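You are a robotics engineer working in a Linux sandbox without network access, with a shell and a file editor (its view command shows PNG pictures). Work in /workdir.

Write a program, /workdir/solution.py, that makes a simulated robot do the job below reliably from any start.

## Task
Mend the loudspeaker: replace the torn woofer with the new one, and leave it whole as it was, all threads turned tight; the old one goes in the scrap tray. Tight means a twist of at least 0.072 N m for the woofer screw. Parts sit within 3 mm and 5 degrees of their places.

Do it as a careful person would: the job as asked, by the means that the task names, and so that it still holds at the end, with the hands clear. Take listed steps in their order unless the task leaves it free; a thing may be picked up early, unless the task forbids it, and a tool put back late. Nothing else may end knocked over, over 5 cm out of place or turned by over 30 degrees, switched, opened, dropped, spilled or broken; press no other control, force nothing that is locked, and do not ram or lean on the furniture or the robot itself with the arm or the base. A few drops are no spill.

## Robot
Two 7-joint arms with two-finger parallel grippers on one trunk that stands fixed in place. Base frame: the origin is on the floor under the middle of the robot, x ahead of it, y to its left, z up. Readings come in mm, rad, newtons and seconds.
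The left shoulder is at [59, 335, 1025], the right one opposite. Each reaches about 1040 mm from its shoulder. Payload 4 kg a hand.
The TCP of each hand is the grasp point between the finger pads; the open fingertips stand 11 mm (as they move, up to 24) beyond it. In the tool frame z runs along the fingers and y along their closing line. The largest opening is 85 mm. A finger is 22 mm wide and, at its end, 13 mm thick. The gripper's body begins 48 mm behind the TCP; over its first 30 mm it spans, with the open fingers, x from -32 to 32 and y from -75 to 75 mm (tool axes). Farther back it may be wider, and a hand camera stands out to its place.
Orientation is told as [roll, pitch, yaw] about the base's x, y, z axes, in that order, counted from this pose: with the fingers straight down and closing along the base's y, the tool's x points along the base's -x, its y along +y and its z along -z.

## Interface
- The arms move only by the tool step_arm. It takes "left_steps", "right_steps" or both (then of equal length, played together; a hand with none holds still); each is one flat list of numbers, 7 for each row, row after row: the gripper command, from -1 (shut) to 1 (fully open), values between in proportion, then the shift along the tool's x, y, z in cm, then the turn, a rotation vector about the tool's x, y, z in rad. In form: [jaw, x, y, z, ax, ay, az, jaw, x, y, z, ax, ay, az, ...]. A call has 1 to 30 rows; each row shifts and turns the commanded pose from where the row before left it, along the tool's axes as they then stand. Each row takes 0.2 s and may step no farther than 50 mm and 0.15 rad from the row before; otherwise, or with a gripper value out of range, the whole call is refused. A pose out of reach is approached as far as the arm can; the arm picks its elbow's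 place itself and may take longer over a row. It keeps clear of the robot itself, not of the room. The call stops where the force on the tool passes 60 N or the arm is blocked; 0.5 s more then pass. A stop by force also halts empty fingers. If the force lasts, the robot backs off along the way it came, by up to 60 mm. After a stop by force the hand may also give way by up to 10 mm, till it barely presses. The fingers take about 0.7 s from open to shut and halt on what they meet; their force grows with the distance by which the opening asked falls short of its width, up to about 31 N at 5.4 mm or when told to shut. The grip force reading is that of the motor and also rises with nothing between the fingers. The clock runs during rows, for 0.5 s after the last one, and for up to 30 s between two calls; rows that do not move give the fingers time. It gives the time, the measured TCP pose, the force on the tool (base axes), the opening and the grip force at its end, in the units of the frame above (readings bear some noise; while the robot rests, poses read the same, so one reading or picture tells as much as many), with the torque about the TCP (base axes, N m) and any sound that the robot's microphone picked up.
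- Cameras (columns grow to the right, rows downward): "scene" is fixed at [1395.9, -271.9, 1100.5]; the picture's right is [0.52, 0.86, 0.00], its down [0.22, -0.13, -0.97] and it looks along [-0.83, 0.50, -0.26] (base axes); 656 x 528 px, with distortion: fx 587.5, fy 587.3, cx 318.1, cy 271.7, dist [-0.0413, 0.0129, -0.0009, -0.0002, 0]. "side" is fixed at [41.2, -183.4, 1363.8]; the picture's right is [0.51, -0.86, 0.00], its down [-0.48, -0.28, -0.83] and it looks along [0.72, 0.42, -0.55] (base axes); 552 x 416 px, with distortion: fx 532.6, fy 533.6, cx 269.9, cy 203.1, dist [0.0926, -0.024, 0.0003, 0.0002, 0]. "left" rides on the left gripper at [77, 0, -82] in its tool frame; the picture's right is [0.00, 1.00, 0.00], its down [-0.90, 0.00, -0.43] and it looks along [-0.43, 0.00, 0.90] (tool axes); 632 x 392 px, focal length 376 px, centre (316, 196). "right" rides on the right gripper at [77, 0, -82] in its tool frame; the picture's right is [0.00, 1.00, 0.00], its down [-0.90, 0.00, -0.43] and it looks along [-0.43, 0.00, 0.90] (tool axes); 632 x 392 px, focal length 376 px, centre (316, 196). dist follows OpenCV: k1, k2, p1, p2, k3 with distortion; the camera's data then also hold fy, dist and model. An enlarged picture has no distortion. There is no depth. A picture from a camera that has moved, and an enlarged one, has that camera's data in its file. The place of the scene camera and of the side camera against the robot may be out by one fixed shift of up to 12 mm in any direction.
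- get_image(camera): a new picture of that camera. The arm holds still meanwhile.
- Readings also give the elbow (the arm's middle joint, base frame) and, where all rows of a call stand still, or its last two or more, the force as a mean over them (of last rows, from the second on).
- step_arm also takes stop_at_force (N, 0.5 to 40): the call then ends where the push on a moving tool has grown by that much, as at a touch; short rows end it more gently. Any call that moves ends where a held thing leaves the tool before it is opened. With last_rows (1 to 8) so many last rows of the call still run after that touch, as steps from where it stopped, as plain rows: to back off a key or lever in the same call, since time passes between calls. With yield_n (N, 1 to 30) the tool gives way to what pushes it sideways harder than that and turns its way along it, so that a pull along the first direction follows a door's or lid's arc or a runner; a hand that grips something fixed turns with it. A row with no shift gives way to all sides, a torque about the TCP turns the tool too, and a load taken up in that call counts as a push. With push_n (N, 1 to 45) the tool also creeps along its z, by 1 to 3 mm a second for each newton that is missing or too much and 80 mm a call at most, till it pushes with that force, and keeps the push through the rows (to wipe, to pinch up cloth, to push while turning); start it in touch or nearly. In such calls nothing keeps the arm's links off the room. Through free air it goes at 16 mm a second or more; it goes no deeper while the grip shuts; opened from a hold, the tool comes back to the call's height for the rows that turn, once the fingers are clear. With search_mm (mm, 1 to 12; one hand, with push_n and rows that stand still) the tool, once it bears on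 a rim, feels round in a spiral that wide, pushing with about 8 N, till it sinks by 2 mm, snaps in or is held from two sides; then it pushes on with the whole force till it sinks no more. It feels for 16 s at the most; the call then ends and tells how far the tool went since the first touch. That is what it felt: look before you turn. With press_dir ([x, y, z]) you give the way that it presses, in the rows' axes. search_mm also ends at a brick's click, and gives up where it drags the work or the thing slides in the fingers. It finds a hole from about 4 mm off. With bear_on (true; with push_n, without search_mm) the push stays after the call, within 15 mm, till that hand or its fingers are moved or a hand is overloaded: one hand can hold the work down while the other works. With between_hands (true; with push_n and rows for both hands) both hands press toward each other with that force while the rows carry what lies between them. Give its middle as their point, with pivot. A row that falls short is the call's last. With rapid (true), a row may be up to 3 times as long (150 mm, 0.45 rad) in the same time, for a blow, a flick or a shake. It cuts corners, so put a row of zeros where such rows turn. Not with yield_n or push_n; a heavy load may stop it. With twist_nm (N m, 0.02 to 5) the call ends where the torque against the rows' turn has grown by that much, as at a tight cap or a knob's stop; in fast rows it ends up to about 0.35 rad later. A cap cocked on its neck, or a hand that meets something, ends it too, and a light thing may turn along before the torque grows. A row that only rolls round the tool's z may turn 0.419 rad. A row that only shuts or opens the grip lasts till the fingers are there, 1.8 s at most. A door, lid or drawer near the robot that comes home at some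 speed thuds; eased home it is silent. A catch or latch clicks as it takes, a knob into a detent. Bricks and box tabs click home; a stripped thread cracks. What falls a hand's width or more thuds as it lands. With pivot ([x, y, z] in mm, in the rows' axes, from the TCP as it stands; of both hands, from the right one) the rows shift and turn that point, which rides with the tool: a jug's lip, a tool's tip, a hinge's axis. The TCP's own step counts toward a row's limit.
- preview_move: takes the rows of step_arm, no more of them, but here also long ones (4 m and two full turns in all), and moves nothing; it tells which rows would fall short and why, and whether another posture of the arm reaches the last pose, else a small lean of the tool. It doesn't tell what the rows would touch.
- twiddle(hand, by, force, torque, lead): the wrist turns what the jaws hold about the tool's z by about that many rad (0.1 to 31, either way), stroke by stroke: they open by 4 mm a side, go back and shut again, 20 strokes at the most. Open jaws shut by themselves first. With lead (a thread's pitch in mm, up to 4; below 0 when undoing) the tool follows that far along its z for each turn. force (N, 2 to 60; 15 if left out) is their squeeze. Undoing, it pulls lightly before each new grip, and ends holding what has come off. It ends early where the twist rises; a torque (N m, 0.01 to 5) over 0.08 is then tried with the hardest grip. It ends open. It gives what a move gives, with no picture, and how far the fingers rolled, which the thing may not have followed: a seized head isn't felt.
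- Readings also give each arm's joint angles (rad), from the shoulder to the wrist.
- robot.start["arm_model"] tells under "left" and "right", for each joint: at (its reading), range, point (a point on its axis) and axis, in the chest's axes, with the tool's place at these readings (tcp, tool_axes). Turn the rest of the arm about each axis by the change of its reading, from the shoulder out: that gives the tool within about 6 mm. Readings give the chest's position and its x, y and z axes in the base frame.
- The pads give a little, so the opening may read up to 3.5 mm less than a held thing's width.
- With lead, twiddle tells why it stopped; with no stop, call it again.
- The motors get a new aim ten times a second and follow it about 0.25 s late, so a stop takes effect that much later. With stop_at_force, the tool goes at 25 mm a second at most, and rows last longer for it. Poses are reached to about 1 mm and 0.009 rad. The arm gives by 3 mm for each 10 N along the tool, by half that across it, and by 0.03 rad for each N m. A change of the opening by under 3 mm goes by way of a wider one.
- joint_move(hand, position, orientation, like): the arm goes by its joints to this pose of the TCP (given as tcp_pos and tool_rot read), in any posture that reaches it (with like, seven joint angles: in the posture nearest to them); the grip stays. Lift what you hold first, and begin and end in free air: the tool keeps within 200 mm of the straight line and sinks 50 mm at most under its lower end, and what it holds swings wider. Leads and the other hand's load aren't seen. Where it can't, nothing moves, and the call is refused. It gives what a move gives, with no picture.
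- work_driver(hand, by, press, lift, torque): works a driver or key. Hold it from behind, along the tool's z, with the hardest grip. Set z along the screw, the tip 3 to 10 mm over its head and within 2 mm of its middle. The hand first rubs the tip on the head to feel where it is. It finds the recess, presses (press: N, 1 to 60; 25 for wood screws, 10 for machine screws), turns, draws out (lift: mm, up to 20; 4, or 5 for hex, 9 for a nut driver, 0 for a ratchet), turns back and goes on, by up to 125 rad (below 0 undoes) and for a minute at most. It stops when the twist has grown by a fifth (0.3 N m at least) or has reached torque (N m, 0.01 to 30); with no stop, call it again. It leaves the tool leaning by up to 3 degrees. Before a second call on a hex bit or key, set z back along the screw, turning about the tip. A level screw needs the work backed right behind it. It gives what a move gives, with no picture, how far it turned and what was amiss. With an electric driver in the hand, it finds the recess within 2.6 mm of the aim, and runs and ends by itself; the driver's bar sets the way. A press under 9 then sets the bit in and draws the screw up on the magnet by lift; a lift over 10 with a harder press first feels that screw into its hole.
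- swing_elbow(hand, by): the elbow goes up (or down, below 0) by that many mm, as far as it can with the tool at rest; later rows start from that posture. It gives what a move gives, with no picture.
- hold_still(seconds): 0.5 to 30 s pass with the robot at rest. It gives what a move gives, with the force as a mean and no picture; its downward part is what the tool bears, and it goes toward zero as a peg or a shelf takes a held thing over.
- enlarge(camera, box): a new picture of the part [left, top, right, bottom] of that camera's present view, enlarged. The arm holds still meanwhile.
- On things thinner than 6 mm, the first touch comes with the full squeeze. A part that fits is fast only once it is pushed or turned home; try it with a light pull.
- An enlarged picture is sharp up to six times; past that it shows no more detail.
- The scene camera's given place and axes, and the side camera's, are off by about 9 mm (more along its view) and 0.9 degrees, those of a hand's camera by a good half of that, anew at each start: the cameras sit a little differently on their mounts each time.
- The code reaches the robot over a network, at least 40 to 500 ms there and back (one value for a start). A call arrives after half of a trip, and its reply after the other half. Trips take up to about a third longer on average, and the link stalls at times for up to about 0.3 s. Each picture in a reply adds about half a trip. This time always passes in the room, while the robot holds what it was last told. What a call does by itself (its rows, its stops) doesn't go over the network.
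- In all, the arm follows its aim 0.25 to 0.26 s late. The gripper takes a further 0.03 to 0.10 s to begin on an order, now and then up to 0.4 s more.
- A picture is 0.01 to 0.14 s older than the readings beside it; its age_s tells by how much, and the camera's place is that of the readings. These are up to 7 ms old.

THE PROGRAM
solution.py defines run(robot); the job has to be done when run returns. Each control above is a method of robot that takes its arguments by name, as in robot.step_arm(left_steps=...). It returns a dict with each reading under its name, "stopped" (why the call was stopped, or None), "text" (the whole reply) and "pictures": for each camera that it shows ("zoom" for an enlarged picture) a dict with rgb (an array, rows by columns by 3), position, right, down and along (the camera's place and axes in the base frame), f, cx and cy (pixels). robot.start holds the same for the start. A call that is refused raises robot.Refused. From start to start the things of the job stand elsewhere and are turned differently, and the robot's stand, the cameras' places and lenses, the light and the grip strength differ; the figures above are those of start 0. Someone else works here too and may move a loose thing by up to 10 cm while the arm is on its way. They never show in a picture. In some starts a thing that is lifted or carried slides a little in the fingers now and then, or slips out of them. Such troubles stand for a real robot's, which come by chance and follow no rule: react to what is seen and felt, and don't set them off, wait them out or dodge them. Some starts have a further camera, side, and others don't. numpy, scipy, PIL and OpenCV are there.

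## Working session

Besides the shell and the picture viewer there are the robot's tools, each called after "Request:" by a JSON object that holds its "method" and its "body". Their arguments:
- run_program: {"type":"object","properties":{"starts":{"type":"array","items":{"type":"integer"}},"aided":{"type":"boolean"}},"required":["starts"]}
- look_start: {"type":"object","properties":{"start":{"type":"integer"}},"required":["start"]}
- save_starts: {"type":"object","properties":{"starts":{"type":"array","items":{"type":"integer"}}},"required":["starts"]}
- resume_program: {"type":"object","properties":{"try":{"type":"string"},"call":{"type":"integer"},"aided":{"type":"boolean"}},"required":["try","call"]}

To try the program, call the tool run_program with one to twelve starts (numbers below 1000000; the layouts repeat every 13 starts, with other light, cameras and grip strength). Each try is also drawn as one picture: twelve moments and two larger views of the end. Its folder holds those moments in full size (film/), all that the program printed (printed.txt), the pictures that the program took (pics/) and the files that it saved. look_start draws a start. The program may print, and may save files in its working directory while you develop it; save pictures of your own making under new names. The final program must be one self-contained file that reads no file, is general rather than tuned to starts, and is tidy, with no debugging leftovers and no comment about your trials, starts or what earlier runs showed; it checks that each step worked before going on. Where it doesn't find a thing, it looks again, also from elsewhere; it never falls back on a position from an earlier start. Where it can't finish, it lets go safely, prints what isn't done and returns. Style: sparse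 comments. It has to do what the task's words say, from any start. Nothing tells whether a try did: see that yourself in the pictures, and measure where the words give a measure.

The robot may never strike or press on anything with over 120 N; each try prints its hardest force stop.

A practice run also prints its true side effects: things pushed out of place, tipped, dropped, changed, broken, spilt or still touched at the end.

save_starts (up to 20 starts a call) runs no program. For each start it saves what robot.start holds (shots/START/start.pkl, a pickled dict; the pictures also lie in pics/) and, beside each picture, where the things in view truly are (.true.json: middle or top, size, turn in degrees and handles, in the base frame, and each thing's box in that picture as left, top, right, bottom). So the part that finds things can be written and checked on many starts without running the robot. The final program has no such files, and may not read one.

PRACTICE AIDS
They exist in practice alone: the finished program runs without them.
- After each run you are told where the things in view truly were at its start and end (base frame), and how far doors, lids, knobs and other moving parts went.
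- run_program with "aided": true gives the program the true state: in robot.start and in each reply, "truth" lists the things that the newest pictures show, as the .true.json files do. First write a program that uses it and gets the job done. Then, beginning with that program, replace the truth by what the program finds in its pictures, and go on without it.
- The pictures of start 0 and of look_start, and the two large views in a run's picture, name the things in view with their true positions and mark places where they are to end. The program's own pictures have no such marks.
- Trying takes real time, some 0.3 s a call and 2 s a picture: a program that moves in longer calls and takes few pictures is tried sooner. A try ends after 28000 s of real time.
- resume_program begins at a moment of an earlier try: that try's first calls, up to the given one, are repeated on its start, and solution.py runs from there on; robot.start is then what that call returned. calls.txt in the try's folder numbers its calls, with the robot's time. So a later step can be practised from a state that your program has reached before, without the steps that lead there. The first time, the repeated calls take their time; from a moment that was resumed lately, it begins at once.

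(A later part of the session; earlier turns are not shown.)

```bash
cd /workdir && ls && wc -l src/*.py && cat src/d_job.py
```

```text
dev
pics
runs
shots
solution.py
src
src_driver
src_fingers
start0
view
   92 src/a_geo.py
  168 src/b_vis.py
  117 src/c_arm.py
  617 src/d_job.py
  994 total
class Job:
    LOOKOUTS = [(0, 0), (0, -150), (-110, -40), (130, -20), (0, 130), (130, -170), (-110, -190)]
    CALIBRATION = [(15, 0, 0, 280, 316, 90), (15, 15, 0, 175, 316, 120), (15, -20, 0, 200, 500, 70),
                   (60, 0, 20, 280, 110, 90), (100, 15, 0, 190, 130, 100), (100, -20, 0, 280, 316, 230),
                   (150, 0, -20, 270, 530, 110), (190, 10, 0, 165, 316, 60), (190, -20, 0, 260, 200, 170)]
    HEAD_IN_HAND = np.array([4.5, 0.0, 17.5])
    HAND_REST = np.array([430.0, 200.0, 1150.0]), attitude(0.3)
    HELPER_REST = np.array([350.0, -430.0, 1150.0]), attitude(-1.0)

    def __init__(self, robot):
        self.robot = robot
        self.hand, self.helper = Arm(robot, 'left', 1), Arm(robot, 'right', -1)
        self.mount, self.table = np.zeros(9), 740.0
        self.cabinet = self.dock = self.tip = self.driver_axes = None
        self.green_side, self.parked = 1, []
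        self.leftmost = self.hand.aim[0][1] + 70

    # Looking

    def picture(self):
        return View(self.robot.get_image(camera='left')['pictures']['left'], self.mount)

    def enlarged(self, point, reach):
        position, R = self.hand.pose()
        v = (CAMERA_AXES.T @ (R.T @ (point - position) - CAMERA_AT) - self.mount[:3]) @ rot(self.mount[3:6])
        half = np.clip(reach * 376 / v[2], 33, 196)
        column, row = np.clip([316, 196] + 376 * v[:2] / v[2], half, [632 - half, 392 - half])
        box = [int(column - half), int(row - half), int(column + half), int(row + half)]
        return View(self.robot.enlarge(camera='left', box=box)['pictures']['zoom'], self.mount)

    @staticmethod
    def viewpoint(point, R, distance, column=316, row=120):
        """The hand's pose from which point shows at that pixel."""
        ray = CAMERA_AXES @ [(column - 316) / 376, (row - 196) / 376, 1]
        return point - R @ (CAMERA_AT + distance * ray / np.linalg.norm(ray)), R

    def travel(self, pose, point=FINGERTIPS, clear=255, slack=15):
        """Go to a pose with point at least that high above the table on the way."""
        z = self.table + clear
        position, R = pose
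        over = position + max(0.0, z - (position + R @ point)[2]) * UP
        self.hand.go(self.hand.above(point, z), (over, R), pose, slack=slack)

    def overhead(self, point, lean=15, turn=0.0):
        """An attitude with the camera on the far side, from where it looks nearly straight down."""
        toward = radial(point) + turn
        return attitude(toward + np.pi, lean * DEG, toward)

    def scan(self, name, near, height, find):
        """Look from one place after another round near, till find gives the thing's place."""
        for dx, dy in self.LOOKOUTS:
            middle = np.array([near[0] + dx, min(near[1] + dy, self.leftmost), self.table + height])
            far = apart(middle, SHOULDER)
            if far > 730 and height < CABINET_HEIGHT:
                pose = self.viewpoint(middle, self.overhead(middle, 28), 350)
            else:
                R = attitude(radial(middle) + 0.5, max(-15, (far - 520) / 10) * DEG)
                pose = self.viewpoint(middle, R, 480 - 0.75 * height, row=150)
            self.travel(pose, slack=200)
            place = find(self.picture(), middle)
            if place:
                return place
        raise Trouble(f'{name} is nowhere to be seen')

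    def scan_for(self, name, near, height, outline, yaws, grain, enough):
        def find(view, middle):
            place = view.search(outline, middle, 330 - 0.6 * height, yaws, grain)
            return place if place.support > enough else None

        return self.scan(name, near, height, find)

    def spot(self, view, outline, place, enough, yaws, grain=2.0):
        """The place in view of a thing last seen at place, which may have been moved since; else None."""
        found = view.settle(outline, place, (4, 1.5, 1))
        if found.support < enough:
            found = view.search(outline, place.origin, 130, yaws, grain)
        return found if found.support >= enough else None

    def find_cabinet(self, outline=CABINET, overhead=False):
        yaws = np.arange(0, 360, 6) * DEG
        for attempt in range(4):
            if self.cabinet is None or attempt > 1 and not self.hand.holding:
                self.cabinet = self.scan_for('the loudspeaker', (620, 70), CABINET_HEIGHT, outline, yaws, 3, 0.4)
            middle = self.cabinet.at(0, 40)
            if self.hand.holding == 'driver':
                R = self.upright(radial(middle) + 0.4 + 0.1 * attempt)
                position, R = self.viewpoint(middle, R, 340, 505, 100)
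                position[2] = max(position[2], middle[2] + 45 - (R @ self.tip)[2])
                self.travel((position, R), self.tip, CABINET_HEIGHT + 45, slack=60)
            else:
                R = self.overhead(middle) if overhead else attitude(radial(middle) + 0.5, 14 * DEG)
                self.travel(self.viewpoint(middle, R, 250 + 40 * attempt), clear=CABINET_HEIGHT + 70, slack=60)
            view = self.picture()
            found = self.spot(view, outline, self.cabinet, 0.4, yaws)
            if found:
                moved, self.cabinet = apart(found.origin, self.cabinet.origin), found
                if moved < 25:
                    return view
        raise Trouble('the loudspeaker cannot be made out')

    def cabinet_stayed(self, view):
        """Follow the cabinet's small shifts in a view that shows only a part of it."""
        old, new = self.cabinet, view.settle(BOX, self.cabinet, (4, 1.5, 1))
        if new.support < 0.07 or apart(new.origin, old.origin) > 3:
            return False
        share = min(0.5, new.support)
        self.cabinet = Place(old.origin + share * (new.origin - old.origin), old.yaw + share * (new.yaw - old.yaw))
        return True

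    def find_driver(self):
        """The driver stands in its block and shows a white cross on its red top."""
        def find(view, middle):
            rgb, points = view.from_above(middle, 260, 1.0)
            red = np.nan_to_num(rgb[..., 0] - 1.7 * rgb[..., 1] - 10) > 0
            ring = np.float32([[9 < np.hypot(x, y) < 13 for x in range(-13, 14)] for y in range(-13, 14)])
            pale = np.nan_to_num(rgb[..., 1])
            score = cv2.blur(pale, (5, 5)) - cv2.filter2D(pale, -1, ring / ring.sum())
            score *= cv2.filter2D(np.float32(red), -1, ring / ring.sum()) > 0.9
            if score.max() < 30:
                return None
            best = points.reshape(-1, 3)[score.argmax()]
            place = self.enlarged(best, 35).search(CROSS, best, 8, np.arange(0, 90, 15) * DEG, 0.5)
            return place if place.support > 0.7 else None

        place = self.scan('the electric driver', (370, 190), BLOCK_HEIGHT - HOLE_DEPTH + DRIVER_LENGTH, find)
        self.dock = Place(level(place.origin, self.table + BLOCK_HEIGHT), wrap(place.yaw, np.pi / 2))
        return place.origin

    def calibrate(self):
        """Find the camera's true seat and the table's height from several views of the cross on the driver."""
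        for _ in range(3):
            self.mount = np.zeros(9)
            cross, sights, offsets = self.find_driver(), [], []
            for yaw, tilt, roll, distance, column, row in self.CALIBRATION:
                R = rot((radial(cross) + 0.35 + yaw * DEG) * UP) @ rot(-tilt * DEG * Y) @ rot(roll * DEG * X) @ FLIP
                self.hand.go(self.viewpoint(cross, R, distance, column, row), slack=60)
                view = self.enlarged(cross, 35)
                offsets.append(self.hand.pose()[0] - view.tcp)
                place = view.search(CROSS, cross, 25, np.arange(0, 90, 15) * DEG, 0.5)
                if place.support > 0.7:
                    sights.append((view, (view.pixel(place.origin) - view.centre) / view.f))

            def misses(n):
                seen = [((n[6:] - v.eye) @ v.axes - n[:3]) @ rot(n[3:6]) for v, _ in sights]
                errors = [p[:2] - slope * p[2] for p, (_, slope) in zip(seen, sights)]
                return np.concatenate(errors + [n[:3] / 40, n[3:6] / 0.08])

            result = least_squares(misses, [0, 0, 0, 0, 0, 0, *cross], x_scale='jac')
            if len(sights) >= 8 and abs(result.fun[:-6]).max() < 0.7:
                self.mount = np.append(result.x[:6], np.median(offsets, 0))
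                cross = result.x[6:] + self.mount[6:]
                self.table = cross[2] - DRIVER_LENGTH + HOLE_DEPTH - BLOCK_HEIGHT
                self.dock = Place(level(cross, self.table + BLOCK_HEIGHT), self.dock.yaw)
                return
        raise Trouble("the hand's camera could not be calibrated")

    # Moving

    def get_ready(self):
        """Both arms go to rest with their elbows up, the right one first."""
        for arm, (position, R) in (self.helper, self.HELPER_REST), (self.hand, self.HAND_REST):
            arm.go(arm.above(np.zeros(3), 1130))
            like = [-arm.sense * radial(position, arm.shoulder), 0.3, 0, 1.3, 0, 1.5, 2.4]
            arm.reading = self.robot.joint_move(hand=arm.side, position=position.tolist(), like=like,
                                                orientation=rotvec(R @ FLIP).tolist())
            arm.aim = arm.pose()

    def feed(self, point, goal, R, start, slack, offsets, force, within):
        """Lower a held thing's point to goal, trying a little aside wherever it stops short."""
        hand, height = self.hand, start
        for offset in offsets:
            hand.put(point, goal + offset + height * UP, R, within)
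            hand.feel(-(height + 1) * UP, force, 1.2)
            short = hand.at(point)[2] - goal[2]
            if short < slack:
                return True
            height = short + 2
            hand.rise(2.5)
        return False

    # The driver

    def upright(self, yaw):
        """The hand's attitude at that yaw that holds the driver straight up."""
        return rot((yaw + np.pi) * UP) @ self.driver_axes.T

    def measure_driver(self, view):
        tip, R = view.in_room(self.tip, self.driver_axes)
        grip = tip + DRIVER_GRIP * R[:, 2]
        guesses = [(slide, tilt) for slide in (0, -8, 8, -16, 16, -24, -32) for tilt in (0, -7, 7, -14, 14, -22, 22)]
        for slide, tilt in sorted(guesses, key=lambda guess: np.hypot(*guess)):
            Q = R @ rot(tilt * DEG * Y)
            tip, Q, support = view.settle_free(PANEL, grip + (slide - DRIVER_GRIP) * Q[:, 2], Q, (4, 1.5, 0.7), 0.02)
            if support > 0.85:
                self.tip, self.driver_axes = view.in_hand(tip, Q)
                return
        raise Trouble('the driver is not in the hand as it should be')

    def take_driver(self):
        """Grip the driver and raise it, its shaft still in the block."""
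        hand = self.hand
        for attempt in range(4):
            if attempt > 1:
                self.find_driver()
            R = attitude(self.dock.yaw + np.pi, 24 * DEG)
            tip = self.dock.at(z=-HOLE_DEPTH)
            hand.set_jaw(70)
            self.travel((tip + (DRIVER_LENGTH + 27) * UP, R))
            tip, axes, support = self.picture().settle_free(DRIVER, tip, self.dock.R, (6, 2, 0.7), 0.02)
            if support < 0.7:
                continue
            grip = tip + DRIVER_GRIP * axes[:, 2]
            self.dock = Place(level(tip + HOLE_DEPTH * axes[:, 2], self.dock.origin[2]), bearing(axes[:, 0]))
            R = attitude(self.dock.yaw + np.pi, 24 * DEG)
            hand.go((grip + 46 * UP, R))
            if hand.feel(-44 * UP, 5, 5):
                continue
            hand.put(np.zeros(3), grip, R, 0.7, 3)
            if not 38 < hand.grip(0, 5) < 47:
                hand.grip(70)
                continue
            hand.holding = 'driver'
            position, R = hand.pose()
            self.tip, self.driver_axes = R.T @ (tip - position), R.T @ axes
            hand.rise(HOLE_DEPTH - 25, 12)
            return
        raise Trouble('the driver could not be taken')

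    def turn_in_dock(self, yaw):
        self.measure_driver(self.picture())
        now = wrap(bearing(self.hand.aim[1] @ -self.driver_axes[:, 0]) - np.pi / 2) + np.pi / 2
        turns = [self.upright(angle) for angle in np.linspace(now, yaw, 2 + int(abs(yaw - now) / 0.12))]
        self.hand.go(*[(self.dock.at(z=-25) - R @ self.tip, R) for R in turns])

    def draw_driver(self):
        hand = self.hand
        hand.go(hand.above(self.tip, self.dock.origin[2] + 30), step=12)
        hand.go((self.dock.at(30, -90, 30) - hand.aim[1] @ self.tip, None), step=25)

    def dock_driver(self):
        """Bring the driver's shaft into its hole."""
        hand = self.hand
        for attempt in range(3):
            R = self.upright(self.dock.yaw + np.pi)
            position, R = self.viewpoint(self.dock.origin, R, 310 + 30 * attempt, 150, 50)
            position[2] = max(position[2], self.dock.origin[2] + 40 - (R @ self.tip)[2])
            self.travel((position, R), self.tip, CABINET_HEIGHT + 35)
            self.measure_driver(self.picture())
            hole = self.enlarged(self.dock.origin, 40).search(BLOCK_HOLE, self.dock.origin, 10 + 20 * attempt, [0], 0.5)
            if hole.support < 0.6:
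                continue
            self.dock = Place(hole.origin, self.dock.yaw)
            R = self.upright(self.dock.yaw + np.pi)
            hand.go((hole.at(z=35) - R @ self.tip, R))
            self.measure_driver(self.picture())
            if self.feed(self.tip, hole.at(z=-25), self.upright(self.dock.yaw + np.pi), 28, 2, around(1.2, 9), 3, 0.6):
                return
        raise Trouble('the driver could not be put back')

    def leave_driver(self):
        hand = self.hand
        self.turn_in_dock(self.dock.yaw + np.pi)
        hand.feel((28 - HOLE_DEPTH) * UP, 4, 4)
        hand.feel(-8 * UP, 3, 1.5)
        hand.release(68, 70)

    def green_shows(self):
        view = self.picture()
        self.measure_driver(view)
        tip, R = view.in_room(self.tip, self.driver_axes)
        for side in (1, -1):
            spots = np.array([[[0, side * y, BAR_HEIGHT + z] for y in range(24, 33)] for z in range(-6, 7, 2)])
            red, green, blue = np.nan_to_num(view.sample(view.pixel(tip + spots @ R.T))).transpose(2, 0, 1)
            if np.mean(green > 1.3 * np.maximum(red, blue) + 5) > 0.2:
                self.green_side = side
                return True
        return False

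    def set_way(self, inward):
        """The driver turns screws in while the green end of its bar is pushed in; the right hand pushes the bar."""
        hand, helper, push, R = self.hand, self.helper, heading(105 * DEG), attitude(-75 * DEG, 80 * DEG, 105 * DEG)
        for attempt in range(4):
            if self.green_shows() != inward:
                return
            side = self.green_side * (1 if inward or attempt % 2 else -1)
< truncated lines 302-305 >
...push - R @ FINGERTIPS
            helper.set_jaw(0)
            helper.go((outside + 90 * UP, R), (outside, R))
            helper.put(FINGERTIPS, bar - 42 * push, R, 1.0, 2)
            helper.feel((17 + attempt) * push, 5, 1.5)
            helper.go((outside, R), (outside + 90 * UP, R), self.HELPER_REST)
        raise Trouble("the driver's bar could not be set")

    def seat_bit(self, corner, lowest, highest):
        """Set the bit into the screw whose head stands between those heights."""
        hand = self.hand
        for attempt in range(3):
            if np.linalg.norm(self.tip) > DRIVER_GRIP + 15:
                self.dock_driver()
                self.leave_driver()
                self.take_driver()
                self.draw_driver()
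            if attempt:
                self.measure_driver(self.find_cabinet())
            head = self.cabinet.at(*corner, highest)
            yaw = radial(head) + 0.6
            R = self.upright(yaw)
            self.travel((head + 14 * UP - R @ self.tip, R), self.tip, CABINET_HEIGHT + 35)
            for offset in around(1.0, 3):
                view = self.picture()
                self.measure_driver(view)
                if not self.cabinet_stayed(view):
                    break
                hand.put(self.tip, self.cabinet.at(*corner, highest + 4) + offset, self.upright(yaw), 0.8, 3)
                hand.press(3, rest=7)
                if self.bit_sits(corner, lowest, highest):
                    return
                hand.go(hand.above(self.tip, head[2] + 14), step=10)
        raise Trouble('the bit did not go into a screw')

    def bit_sits(self, corner, lowest, highest, within=2.6):
        tip = self.cabinet.local(self.hand.at(self.tip))
        return apart(tip, corner) < within and lowest - 4.8 < tip[2] < highest - 1.2

    def draw_bit(self, unwind=0.0):
        position, R = self.hand.aim
        self.hand.go((position, rot(unwind * UP) @ R), (position, None), (position + 30 * UP, None), step=7.5)

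    def undo(self, corner):
        hand = self.hand
        for attempt in range(3):
            self.seat_bit(corner, TIGHT_HEAD, LOOSE_HEAD if attempt else TIGHT_HEAD)
            for rows in (20, 6, 6, 6):
                before = hand.at(self.tip)[2]
                hand.press(13, rest=rows)
                if hand.at(self.tip)[2] - before < 0.4:
                    break
            undone = self.bit_sits(corner, LOOSE_HEAD, LOOSE_HEAD + 2)
            self.draw_bit()
            if undone:
                return
        raise Trouble('a screw did not come undone')

    def tighten(self, corner):
        """Run the screw down till the twist rises, then prove the twist once more: by hand, else by the motor."""
        hand = self.hand
        for attempt in range(4):
            self.seat_bit(corner, TIGHT_HEAD if attempt else LOOSE_HEAD, LOOSE_HEAD)
            if self.bit_sits(corner, LOOSE_HEAD, LOOSE_HEAD):
                hand.press(12, rest=8)
            hand.twist(self.tip, -0.147, 0.005, 10, PROOF_TWIST)
            tight = self.bit_sits(corner, TIGHT_HEAD, TIGHT_HEAD, 4.5) and (
                hand.twist(self.tip, -0.29, 0.03, 4, PROOF_TWIST) or hand.twist(self.tip, -0.058, 0.004, 10, PROOF_TWIST))
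            self.draw_bit(0.05)
            if tight:
                return
        raise Trouble('a screw did not come tight')

    # The screws

    def screw_attitude(self, head):
        """Beside the tweeter on the near side, the camera is swung away from the tool block."""
        x, y, _ = self.cabinet.local(head)
        return attitude(radial(head) + (1.2 if x < 0 and y > 60 else 0.5), 17 * DEG)

    def see_head(self, head, reach=6):
        """The top of an upright screw, if one shows within reach of that place."""
        view = self.enlarged(head, 14 + reach)
        rgb, points = view.from_above(head, reach + 4, 0.15)
        grey = cv2.GaussianBlur(np.nan_to_num(rgb.mean(2)), (0, 0), 1.5)
        radius = 0.15 * np.hypot(*np.mgrid[-24:25, -24:25])
        rim = cv2.erode(grey, np.uint8(abs(radius - 3.25) < 0.15))
        recess = cv2.filter2D(grey, -1, (radius < 2.3) / np.sum(radius < 2.3))
        score = (rim - recess) / (rim + recess + 20) * (np.linalg.norm(points - head, axis=2) < reach)
        found = view.settle(SCREW_HEAD, Place(points.reshape(-1, 3)[score.argmax()], 0), (0.3, 0.2))
        return found.origin if score.max() + 0.3 * found.support > 0.24 else None

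    def pick_screw(self, spot):
        """Take the upright screw whose top is near that spot of the cabinet; gives its tip in the hand's axes."""
        hand = self.hand
        for attempt in range(6):
            hand.set_jaw(24)
            self.find_cabinet()
            head = self.cabinet.at(*spot)
            R = self.screw_attitude(head)
            self.travel((head + 14 * UP - R @ self.HEAD_IN_HAND, R), clear=CABINET_HEIGHT + 45)
            head = self.see_head(head, min(6 + 3 * attempt, 15))
            if head is None:
                continue
            hand.put(self.HEAD_IN_HAND, head + 10 * UP, R, 1.5, 2)
            if hand.feel(-8 * UP, 3, 3):
                continue
            hand.put(self.HEAD_IN_HAND, head, R, 0.7)
            if 7.5 < hand.grip(0) < 10.5:
                hand.holding = 'screw'
                position, R = hand.pose()
                tip = R.T @ (head - SCREW_LENGTH * UP - position) * [1, 0, 1]
                caught = hand.feel(12 * UP, 6, 3)
                if caught:
                    hand.play(hand.turned(tip, 0.9, 0.08))
                    caught = hand.feel(12 * UP, 6, 3)
                if not caught:
                    hand.go(hand.above(tip, self.cabinet.origin[2] + 22), step=15)
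                    return tip
            self.release_screw()
        raise Trouble('a screw could not be picked up')

    def carry_screw(self, tip, spot):
        """Bring the screw's tip over that spot of the cabinet; gives the spot's place."""
        goal = self.cabinet.at(*spot)
        R = self.screw_attitude(goal)
        self.travel((level(goal, self.cabinet.origin[2] + 10) - R @ tip, R), tip, CABINET_HEIGHT + 22)
        if self.see_head(self.hand.at(tip) + SCREW_LENGTH * UP) is None:
            raise Trouble('the screw is not in the hand as it should be')
        return goal

    def release_screw(self):
        self.hand.release(24, 14, 7)

    def park_screw(self, corner):
        """Stand the undone screw on the cabinet, beside the tweeter; gives the spot of its top."""
        hand = self.hand
        tip = self.pick_screw((*corner, LOOSE_HEAD))
        spot = self.carry_screw(tip, PARKING[corner])
        hand.put(tip, spot + 3 * UP, self.screw_attitude(spot), 1.5, 2)
        if not hand.feel(-7 * UP, 1.5, 0.7):
            raise Trouble('a screw could not be set down')
        self.release_screw()
        head = self.see_head(spot + SCREW_LENGTH * UP)
        if head is None:
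            raise Slipped('the screw did not stay upright')
        return self.cabinet.local(head)

    def insert_screw(self, spot, corner):
        for _ in range(3):
            tip = self.pick_screw(spot)
            goal = self.carry_screw(tip, (*corner, LOOSE_HEAD - SCREW_LENGTH))
            if not self.feed(tip, goal, self.screw_attitude(goal), 9, 1.5, around(0.8, 13), 1.5, 0.4):
                raise Trouble('a screw did not go into its hole')
            self.release_screw()
            head = self.see_head(goal + SCREW_LENGTH * UP)
            if head is not None and apart(head, goal) < 1.8:
                return
            spot = (*corner, LOOSE_HEAD + 3)
        raise Trouble('a screw does not sit in its hole')

    # The woofers

    def lift_woofer(self, outline, place, yaws, attitude_for):
        """Take a woofer by its plug; gives its middle and axes in the hand's axes."""
        hand = self.hand
        for attempt in range(5):
            R = attitude_for(place)
            hand.set_jaw(34)
            self.travel((place.at(z=36 + 60 * (attempt % 2)) - R @ FINGERTIPS, R))
            found = self.spot(self.picture(), outline, place, 0.45, yaws)
            if not found:
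                if attempt:
                    place = self.scan_for('the woofer', place.origin, place.origin[2] - self.table, outline, yaws, 2, 0.7)
                continue
            moved, place = apart(found.origin, place.origin), found
            if moved > 6:
                continue
            R = attitude_for(place)
            hand.go((place.at(z=24) - R @ FINGERTIPS, R), step=15)
            if hand.feel(-20 * UP, 4, 4):
                continue
            hand.put(FINGERTIPS, place.at(z=2), R, 0.6, 3)
            if not 16 < hand.grip(0) < 23:
                hand.grip(34)
                continue
            hand.holding = 'woofer'
            position, R = hand.pose()
            held = R.T @ (place.origin - position), R.T @ place.R
            if hand.feel(12 * UP, 14, 3):
                raise Trouble('the woofer does not come free')
            hand.rise(50, 10)
            return held
        raise Trouble('the woofer could not be taken')

    def measure_woofer(self, view, held):
        origin, R, support = view.settle_free(WOOFER, *view.in_room(*held), (5, 1.5, 0.7), 0.05)
        if support < 0.4:
            raise Slipped('the woofer is not in the hand as it should be')
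        return view.in_hand(origin, R)

    def carry(self, point, target, R):
        z = self.table + CABINET_HEIGHT + SCREW_LENGTH + WOOFER_HEIGHT + 18
        self.hand.go(self.hand.above(point, z), (level(target, z) - R @ point, R), step=25)

    def scrap_old_woofer(self):
        hand, yaws = self.hand, np.arange(0, 90, 6) * DEG
        tray = self.scan_for('the scrap tray', self.cabinet.origin + [190, -20, 0], TRAY_HEIGHT, TRAY, yaws, 3, 0.45)
        self.find_cabinet(overhead=True)
        old = Place(self.cabinet.at(z=FLANGE), self.cabinet.yaw)
        held = self.lift_woofer(CONE, old, [old.yaw], lambda place: self.overhead(place.origin, 28))
        for _ in range(3):
            goal = level(tray.origin - 18 * heading(radial(tray.origin)), self.table + TRAY_FLOOR + WOOFER_HEIGHT)
            R = self.overhead(goal, 28)
            self.carry(held[0], goal, R)
            hand.go((goal + 70 * UP - R @ held[0], R), step=25)
            found = self.spot(self.picture(), TRAY, tray, 0.25, yaws, 3)
            if found and apart(found.origin, tray.origin) < 15:
                break
            tray = found or tray
        else:
            raise Trouble('the scrap tray cannot be made out')
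        hand.feel(-62 * UP, 4, 5)
        hand.feel(-14 * UP, 3, 2)
        hand.release(34, 45)
        if self.picture().search(CONE, goal, 40, [0], 1.0).support < 0.35:
            raise Trouble('the torn woofer is not seen in the tray')

    def fit_new_woofer(self):
        hand, yaws = self.hand, np.arange(0, 90, 6) * DEG
        self.find_cabinet(OPEN_CABINET, overhead=True)
        new = self.scan_for('the new woofer', self.cabinet.origin - [220, 50, 0], WOOFER_HEIGHT, WOOFER, yaws, 2, 0.7)
        toward = radial(self.cabinet.origin)

        def attitude_for(place):
            turn = wrap(self.cabinet.yaw - place.yaw, np.pi / 2)
            return attitude(toward - turn + np.pi, 15 * DEG, toward - turn)

        held = self.lift_woofer(WOOFER, new, yaws, attitude_for)
        nominal = attitude(toward + np.pi, 15 * DEG, toward)

        def square(held):
            axis = nominal @ held[1][:, 0]
            yaw = np.arctan2(axis[1], axis[0])
            return rot((yaw + wrap(self.cabinet.yaw - yaw, np.pi / 2)) * UP) @ held[1].T

        for _ in range(4):
            self.carry(held[0], self.cabinet.origin, square(held))
            view = self.picture()
            held = self.measure_woofer(view, held)
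            found = self.spot(view, BOX, self.cabinet, 0.25, self.cabinet.yaw + np.arange(-30, 31, 5) * DEG)
            if not found or apart(found.origin, self.cabinet.origin) > 2:
                self.cabinet = found or self.cabinet
                continue
            goal, R = self.cabinet.at(z=FLANGE), square(held)
            hand.put(held[0], goal + (WOOFER_HEIGHT + 5) * UP, R, 1.0, 2)
            if hand.feel((6 - WOOFER_HEIGHT) * UP, 3, 4):
                continue
            if self.feed(held[0], goal, R, 5, 1.2, around(0.8, 5), 3, 0.4):
                break
        else:
            raise Trouble('the new woofer did not go into its seat')
        hand.release(34, 45)
        view = self.find_cabinet(overhead=True)
        cone = view.settle(CONE, Place(self.cabinet.at(z=FLANGE), 0))
        if cone.support < 0.6 or apart(cone.origin, self.cabinet.origin) > 2:
            raise Trouble('the new woofer does not sit in its place')

    # The whole job

    def find_bearings(self):
        self.get_ready()
        self.calibrate()

    def drive_screws(self, inward, drive):
        """Work the four screws crosswise, and leave the driver as it was."""
        self.find_cabinet()
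        self.take_driver()
        was_inward = not self.green_shows()
        self.set_way(inward)
        self.draw_driver()
        for corner in CORNERS:
            drive(corner)
        self.dock_driver()
        self.set_way(was_inward)
        self.leave_driver()

    def undo_screws(self):
        self.drive_screws(False, self.undo)

    def take_out_screws(self):
        self.parked = [self.park_screw(corner) for corner in PARKING]

    def put_in_screws(self):
        for corner in reversed(PARKING):
            self.insert_screw(self.parked.pop(), corner)

    def tighten_screws(self):
        self.drive_screws(True, self.tighten)

    def let_go(self):
        """Put down whatever is held and take both hands clear."""
        hand, helper = self.hand, self.helper
        with suppress(Trouble, self.robot.Refused):
            helper.go(helper.above(np.zeros(3), 1000), self.HELPER_REST)
        with suppress(Trouble, self.robot.Refused):
            if hand.holding == 'driver':
                self.dock_driver()
                self.leave_driver()
        with suppress(Trouble, self.robot.Refused):
            if hand.holding:
                hand.feel((self.table - hand.at(FINGERTIPS)[2]) * UP, 3, 3)
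            hand.release(min(85, hand.read('width') + 20), 20)
        with suppress(Trouble, self.robot.Refused):
            hand.go(hand.above(FINGERTIPS, self.table + 270), slack=200)


def run(robot):
    job = Job(robot)
    steps = [job.find_bearings, job.undo_screws, job.take_out_screws, job.scrap_old_woofer, job.fit_new_woofer,
             job.put_in_screws, job.tighten_screws]
    try:
        while steps:
            steps[0]()
            steps.pop(0)
        print('done: the new woofer is in, its screws are tight and the torn one is in the scrap tray')
    except (Trouble, robot.Refused) as trouble:
        print(f'stopped: {trouble}. Not done:', ', '.join(step.__name__.replace('_', ' ') for step in steps))
    job.let_go()
```

```bash
cd /workdir && cat src/a_geo.py src/c_arm.py
```

```text
"""Replace the loudspeaker's torn woofer, using the left hand and its camera; the right hand flips the driver's bar."""
from contextlib import suppress

import cv2
import numpy as np
from scipy.optimize import least_squares
from scipy.spatial.transform import Rotation

X, Y, UP = np.eye(3)
FLIP = np.diag([-1.0, 1.0, -1.0])
SHOULDER = np.array([60.0, 335.0, 1025.0])
DEG = np.pi / 180
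CAMERA_AT = np.array([76.9, 0.0, -81.6])
CAMERA_AXES = np.array([[0, 1, 0], [-0.90259, 0, -0.43051], [-0.43051, 0, 0.90259]]).T
FINGERTIPS = np.array([0.0, 0.0, 22.0])

# Sizes of the parts in mm. The cabinet's own frame lies on its upper face, in the middle of the woofer.
CABINET_HEIGHT, WOOFER_HEIGHT, BLOCK_HEIGHT, TRAY_HEIGHT, TRAY_FLOOR, HOLE_DEPTH = 130, 51, 70, 30, 4, 64
DRIVER_LENGTH, DRIVER_GRIP, BAR_HEIGHT, SCREW_LENGTH = 220.25, 197, 102, 16
FLANGE, TIGHT_HEAD, LOOSE_HEAD = 1, 5, 10
PROOF_TWIST = 0.13
CORNERS = [(-39, 39), (39, -39), (39, 39), (-39, -39)]
PARKING = {(-39, 39): (-55, 136), (39, 39): (55, 136), (39, -39): (55, 86), (-39, -39): (-55, 86)}


class Trouble(Exception):
    pass


class Slipped(Trouble):
    pass


def rot(vector):
    return Rotation.from_rotvec(vector).as_matrix()


def rotvec(R):
    return Rotation.from_matrix(R).as_rotvec()


def heading(angle):
    return np.array([np.cos(angle), np.sin(angle), 0.0])


def bearing(vector):
    return np.arctan2(vector[1], vector[0])


def level(point, z):
    return np.array([point[0], point[1], z], float)


def apart(a, b):
    return np.hypot(a[0] - b[0], a[1] - b[1])


def wrap(angle, period=2 * np.pi):
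    return (angle + period / 2) % period - period / 2


def radial(point, shoulder=SHOULDER):
    return bearing(point - shoulder)


def attitude(yaw, lean=0.0, toward=None):
    """Fingers down and turned by yaw, then swung by lean toward a heading (the yaw itself if none)."""
    swing = np.cross(heading(yaw if toward is None else toward), UP)
    return rot(lean * swing) @ rot(yaw * UP) @ FLIP


def around(step, count):
    """No offset first, then rings of offsets."""
    rings = [step * ring * heading(k * np.pi / (2 * ring) + k % 2 * np.pi * (ring == 2))
             for ring in (1, 2) for k in range(4 * ring)]
    return ([np.zeros(3)] + rings)[:count]


class Place:
    """Where a level thing stands: a point of it and its turn about the vertical."""

    def __init__(self, origin, yaw, support=0.0):
        self.origin, self.yaw, self.support = np.array(origin, float), yaw, support
        self.R = rot(yaw * UP)

    def at(self, x=0.0, y=0.0, z=0.0):
        return self.origin + self.R @ [x, y, z]

    def local(self, point):
        return self.R.T @ (point - self.origin)


class Arm:
    """One arm. sense is the way round that its wrist can turn the hand from pointing away from the shoulder."""

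    def __init__(self, robot, side, sense):
        self.robot, self.side, self.sense, self.shoulder = robot, side, sense, SHOULDER * [1, sense, 1]
        self.reading, self.jaw, self.holding = robot.start, 1.0, None
        self.aim = self.pose()

    def read(self, name):
        return np.array(self.reading[self.side + '_' + name], float)

    def pose(self):
        return self.read('tcp_pos'), Rotation.from_euler('xyz', self.read('tool_rot')).as_matrix() @ FLIP

    def at(self, point):
        position, R = self.pose()
        return position + R @ point

    def yaw_and_swing(self, position, R):
        axis = np.cross(-UP, R[:, 2])
        size = np.linalg.norm(axis)
        swing = axis / max(size, 1e-9) * np.arctan2(size, -R[2, 2])
        middle = radial(position, self.shoulder) + self.sense * 2.6
        return middle + wrap(bearing(rot(-swing) @ R @ FLIP @ X) - middle), swing

    def rows(self, way, step, turn):
        (position, R), rows = self.aim, []
        for goal, Q in way:
            Q = R if Q is None else Q
            (yaw, swing), (new_yaw, new_swing) = self.yaw_and_swing(position, R), self.yaw_and_swing(goal, Q)
            angle = abs(new_yaw - yaw) + np.linalg.norm(new_swing - swing)
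            count = int(np.ceil(max(1, np.linalg.norm(goal - position) / step, angle / turn)))
            for t in np.arange(1, count + 1) / count:
                N = rot(swing + t * (new_swing - swing)) @ rot((yaw + t * (new_yaw - yaw)) * UP) @ FLIP
                rows.append([self.jaw, *(R.T @ (goal - position) / count / 10), *rotvec(R.T @ N)])
                R = N
            position = np.array(goal, float)
        self.aim = position, R
        return rows

    def play(self, way=(), step=40, turn=0.14, rest=1, **options):
        """Run through the poses of way; tells why the arm stopped early, if it did."""
        rows = self.rows(way, step, turn) + [[self.jaw, 0, 0, 0, 0, 0, 0]] * rest
        for first in range(0, len(rows), 30):
            steps = [float(v) for row in rows[first:first + 30] for v in row]
            self.reading = self.robot.step_arm(**{self.side + '_steps': steps}, **options)
            stopped = self.reading['stopped'] or ('out of reach' if 'out of reach' in self.reading['text'] else None)
            if self.holding and (self.read('width') < 3 or 'left the tool' in (stopped or '')):
                lost, self.holding, self.aim = self.holding, None, self.pose()
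                raise Slipped(f'the {lost} slipped out of the hand')
            if stopped:
                self.aim = self.pose()
                return stopped
        return None

    def go(self, *way, step=40, trust=0.3, slack=15):
        goal = way[-1][0], next((R for _, R in way[::-1] if R is not None), self.aim[1])
        stopped = self.play(way, step)
        if stopped == 'out of reach':
            stopped = self.play([goal], step)
        position, R = self.pose()
        miss, tilt = position - goal[0], rotvec(R @ goal[1].T)
        if stopped and (stopped != 'out of reach' or np.linalg.norm(miss) > slack):
            raise Trouble(f'the {self.side} arm did not get there: {stopped}')
        if stopped or np.linalg.norm(miss) > 2.5 or np.linalg.norm(tilt) > 0.015:
            trust = 1.0
        self.aim = goal[0] + trust * miss, rot(trust * tilt) @ goal[1]

    def put(self, point, target, R, within=0.5, tries=4):
        for _ in range(tries):
            self.go((target - R @ point, R), step=15, trust=0.5)
            miss = self.at(point) - target
            if np.hypot(*miss[:2]) < within and abs(miss[2]) < 2 * within:
                return

    def feel(self, shift, force, step):
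        """Shift till something is touched; tells whether it was."""
        return bool(self.play([(self.aim[0] + shift, None)], step, stop_at_force=force))

    def rise(self, by, step=15):
        self.go((self.aim[0] + by * UP, None), step=step)

    def above(self, point, z):
        """The waypoint straight up that brings point to the height z, unless it is higher already."""
        position, R = self.aim
        return position + max(0.0, z - (position + R @ point)[2]) * UP, None

    def turned(self, point, angle, turn):
        """The waypoints, turn apart, that turn the hand about the vertical through point."""
        position, R = self.aim
        count = int(np.ceil(abs(angle) / turn))
        turns = [rot(angle * k / count * UP) @ R for k in range(1, count + 1)]
        return [(position + R @ point - Q @ point, Q) for Q in turns]

    def set_jaw(self, width):
        self.jaw = width / 42.5 - 1

    def grip(self, width, rest=4):
        self.set_jaw(width)
        self.play(rest=rest)
        return self.read('width')

    def release(self, width, rise, step=15):
        self.holding = None
        self.grip(width)
        self.rise(rise, step)

    def press(self, force, way=(), **options):
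        stopped = self.play(way, push_n=force, press_dir=[float(v) for v in self.pose()[1].T @ -UP], **options)
        self.aim = self.pose()[0], self.aim[1]
        return stopped

    def twist(self, point, angle, turn, force, torque):
        """Press down and turn about the vertical through point; tells whether that torque came up."""
        return 'torque' in (self.press(force, self.turned(point, angle, turn), rest=0, twist_nm=torque) or '')
```

```bash
cd /workdir && cat src/b_vis.py
```

```text
# An outline has one row for each edge point: its place, the direction across the edge, the direction
# along it, and the mix of red, green and blue that rises across it.
LIGHT = np.array([1.0, 1.0, 1.0]) / 3
WARM = np.array([1.0, 0.0, -1.0])
RED = np.array([1.0, -1.0, 0.0])


def polygon(corners, rise, step, inset=0.0, normal=UP):
    """Sides of a polygon that runs anticlockwise about normal; rise grows outward."""
    rows = []
    corners = np.array(corners, float)
    for a, b in zip(corners, np.roll(corners, -1, 0)):
        length = np.linalg.norm(b - a)
        along = (b - a) / length
        count = max(2, round((length - 2 * inset) / step))
        for s in inset + (np.arange(count) + 0.5) / count * (length - 2 * inset):
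            rows.append([*(a + s * along), *np.cross(along, normal), *along, *rise])
    return np.array(rows)


def rectangle(width, depth, rise, step, inset=0.0, middle=(0, 0, 0)):
    corners = np.array([[1, 1, 0], [-1, 1, 0], [-1, -1, 0], [1, -1, 0]]) * [width / 2, depth / 2, 0]
    return polygon(corners + middle, rise, step, inset)


def circle(radius, rise, count, middle=(0, 0, 0)):
    turns = np.arange(count) * 2 * np.pi / count
    return np.array([[*(middle + radius * heading(a)), *heading(a), *heading(a + np.pi / 2), *rise] for a in turns])


def plus(reach, half, rise, z=0.0):
    arm = np.array([[reach, -half, z], [reach, half, z], [half, half, z]])
    return polygon(np.vstack([arm @ rot(k * np.pi / 2 * UP).T for k in range(4)]), rise, 0.7, 0.6)


CROSS = plus(5, 1.12, -Y)
PANEL = polygon([[21.1, -13, 126], [21.1, 13, 126], [21.1, 13, 190], [21.1, -13, 190]], X, 1, 1.5, X)
DRIVER = np.vstack([PANEL, plus(5, 1.12, -Y, DRIVER_LENGTH)])
BLOCK_HOLE = circle(5.5, LIGHT, 24)
SCREW_HEAD = circle(2.85, LIGHT, 32)
CONE = circle(34.15, WARM, 72)
WOOFER = np.vstack([CONE, rectangle(97.8, 97.8, X + WARM / 2, 3, 9)])
BOX = np.vstack([circle(33.3, LIGHT, 60, (0, 102, 1.5)), rectangle(150, 230, WARM, 6, 3, (0, 40, 0))])
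CABINET = np.vstack([BOX, rectangle(100, 100, LIGHT, 5, 8, (0, 0, 0.5))])
OPEN_CABINET = np.vstack([BOX] + [circle(4, -WARM, 16, (x, y, -3)) for x, y in CORNERS])
TRAY = rectangle(170, 170, -RED, 6, 15)


class View:
    """A picture of the left hand's camera. mount: its shift and turn in its own axes, and a fixed shift."""

    def __init__(self, picture, mount):
        self.picture = picture
        axes = Rotation.from_matrix(np.array([picture[k] for k in ('right', 'down', 'along')]).T).as_matrix()
        told = picture['position'] + mount[6:]
        self.eye, self.axes = told + axes @ mount[:3], axes @ rot(mount[3:6])
        self.tool_axes = axes @ CAMERA_AXES.T
        self.tcp = told - self.tool_axes @ CAMERA_AT
        self.f = picture['f']
        self.centre = np.array([picture['cx'], picture['cy']]) - 0.5
        self.rgb = cv2.GaussianBlur(np.float32(picture['rgb']), (0, 0), 0.8)

    def pixel(self, points):
        v = (points - self.eye) @ self.axes
        return self.centre + self.f * v[..., :2] / np.maximum(v[..., 2:], 1.0)

    def in_hand(self, origin, R):
        return self.tool_axes.T @ (origin - self.tcp), self.tool_axes.T @ R

    def in_room(self, origin, R):
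        return self.tcp + self.tool_axes @ origin, self.tool_axes @ R

    def sample(self, pixels):
        pixels = np.float32(np.clip(pixels, -9, 9999))
        return cv2.remap(self.rgb, pixels[..., 0], pixels[..., 1], cv2.INTER_LINEAR, borderValue=(np.nan,) * 3)

    def from_above(self, middle, reach, grain):
        """The level plane through middle as a map: rows run along y, columns along x."""
        steps = np.arange(-round(reach / grain), round(reach / grain) + 1) * grain
        points = middle + steps[None, :, None] * X + steps[:, None, None] * Y
        return self.sample(self.pixel(points)), points

    def edges(self, points, along, across, rise, reach):
        """For each point, the strongest edge within reach (mm): its pixel, its normal and its contrast."""
        at = self.pixel(points)
        tangent = self.pixel(points + 0.1 * along) - at
        normal = tangent[:, ::-1] * [1, -1] / np.linalg.norm(tangent, axis=1, keepdims=True)
        scale = np.sum((self.pixel(points + 0.1 * across) - at) * normal, 1) * 10
        normal *= np.sign(scale)[:, None]
        half = int(np.clip(2 * reach * np.median(abs(scale)), 4, 120)) + 3
        steps = np.arange(-half, half + 1) / 2
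        rgb = self.sample(at[:, None] + steps[None, :, None] * normal[:, None])
        seen = ~np.isnan(rgb).any((1, 2))
        rgb = np.nan_to_num(rgb)
        profile = np.einsum('nmc,nc->nm', rgb, rise)
        slope = profile[:, 4:] - profile[:, :-4]
        rows, best = np.arange(len(at)), slope[:, 1:-1].argmax(1) + 1
        a, b, c = (slope[rows, best + k] for k in (-1, 0, 1))
        offset = steps[best + 2] + np.clip((a - c) / np.minimum(a - 2 * b + c, -1e-6), -1, 1) / 4
        contrast = b / (rgb[rows, best + 2].mean(1) + 15) * (seen & (b >= a) & (b >= c))
        return at + offset[:, None] * normal, normal, contrast, abs(scale)

    def fit(self, outline, pose, guess, reaches, stiffness=0.0):
        """Adjust the numbers that pose() takes till the outline lies on edges; also gives the share that does."""
        guess = np.array(guess, float)
        numbers = guess
        for reach in reaches:
            origin, R = pose(numbers)
            found, normal, contrast, scale = self.edges(
                origin + outline[:, :3] @ R.T, outline[:, 6:9] @ R.T, outline[:, 3:6] @ R.T, outline[:, 9:], reach)
            weight = np.clip(contrast / 0.08 - 0.5, 0, 1)
            slack = max(0.4, reach * np.median(scale) / 4)

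            def misses(numbers):
                origin, R = pose(numbers)
                return np.sum((self.pixel(origin + outline[:, :3] @ R.T) - found) * normal, 1)

            numbers = least_squares(lambda n: np.append(weight * misses(n), (stiffness + 1e-3) * (n - guess)),
                                    numbers, loss='cauchy', f_scale=slack, x_scale='jac', max_nfev=15).x
        return numbers, np.mean((weight > 0.5) * (abs(misses(numbers)) < np.maximum(0.8, 0.4 * scale)))

    def settle(self, outline, place, reaches=(3, 1.5, 1)):
        """Shift a level outline onto the edges, and turn it too unless it is round."""
        turns = float(np.ptp(np.linalg.norm(outline[:, :2], axis=1)) > 0.1)

        def pose(n):
            return place.origin + level(n, 0), rot((place.yaw + turns * n[2]) * UP)

        numbers, support = self.fit(outline, pose, np.zeros(3), reaches)
        return Place(pose(numbers)[0], place.yaw + turns * numbers[2], support)

    def settle_free(self, outline, origin, R, reaches, stiffness):
        """As settle, for a thing that may also be tilted, higher or lower."""
        middle = outline[:, :3].mean(0)

        def pose(n):
            turned = R @ rot(n[3:] / 100)
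            return origin + R @ (middle + n[:3]) - turned @ middle, turned

        numbers, support = self.fit(outline, pose, np.zeros(6), reaches, stiffness)
        return *pose(numbers), support

    def search(self, outline, middle, reach, yaws, grain):
        """The place within reach of middle, at its height, where the outline fits best."""
        size = int(np.abs(outline[:, :3]).max() * 1.5 / grain) + 2
        rgb, points = self.from_above(middle, reach + size * grain, grain)
        rgb = cv2.GaussianBlur(rgb, (0, 0), 1.0)
        rises, kind = np.unique(outline[:, 9:], axis=0, return_inverse=True)
        fields = []
        for rise in rises:
            slope = np.dstack(np.gradient(rgb @ rise)[::-1])
            slope /= np.linalg.norm(slope, axis=2, keepdims=True) + 0.04 * (rgb.mean(2, keepdims=True) + 15)
            fields.append(np.float32(np.nan_to_num(slope)))
        best = []
        for yaw in yaws:
            R = rot(yaw * UP)
            cells = np.int32(np.round((outline[:, :3] @ R.T)[:, :2] / grain)) + size
            score = 0
            for k, field in enumerate(fields):
                stencil, mine = np.zeros((2 * size + 1, 2 * size + 1, 2), np.float32), kind.ravel() == k
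                np.add.at(stencil, (cells[mine, 1], cells[mine, 0]), (outline[mine, 3:6] @ R.T)[:, :2])
                score = score + cv2.matchTemplate(field, stencil, cv2.TM_CCORR)
            _, top, _, (column, row) = cv2.minMaxLoc(score)
            best.append((top, yaw, points[row + size, column + size]))
        _, yaw, origin = max(best, key=lambda b: b[0])
        return self.settle(outline, Place(origin, yaw), (2 * grain, grain, min(grain, 1.0)))
```

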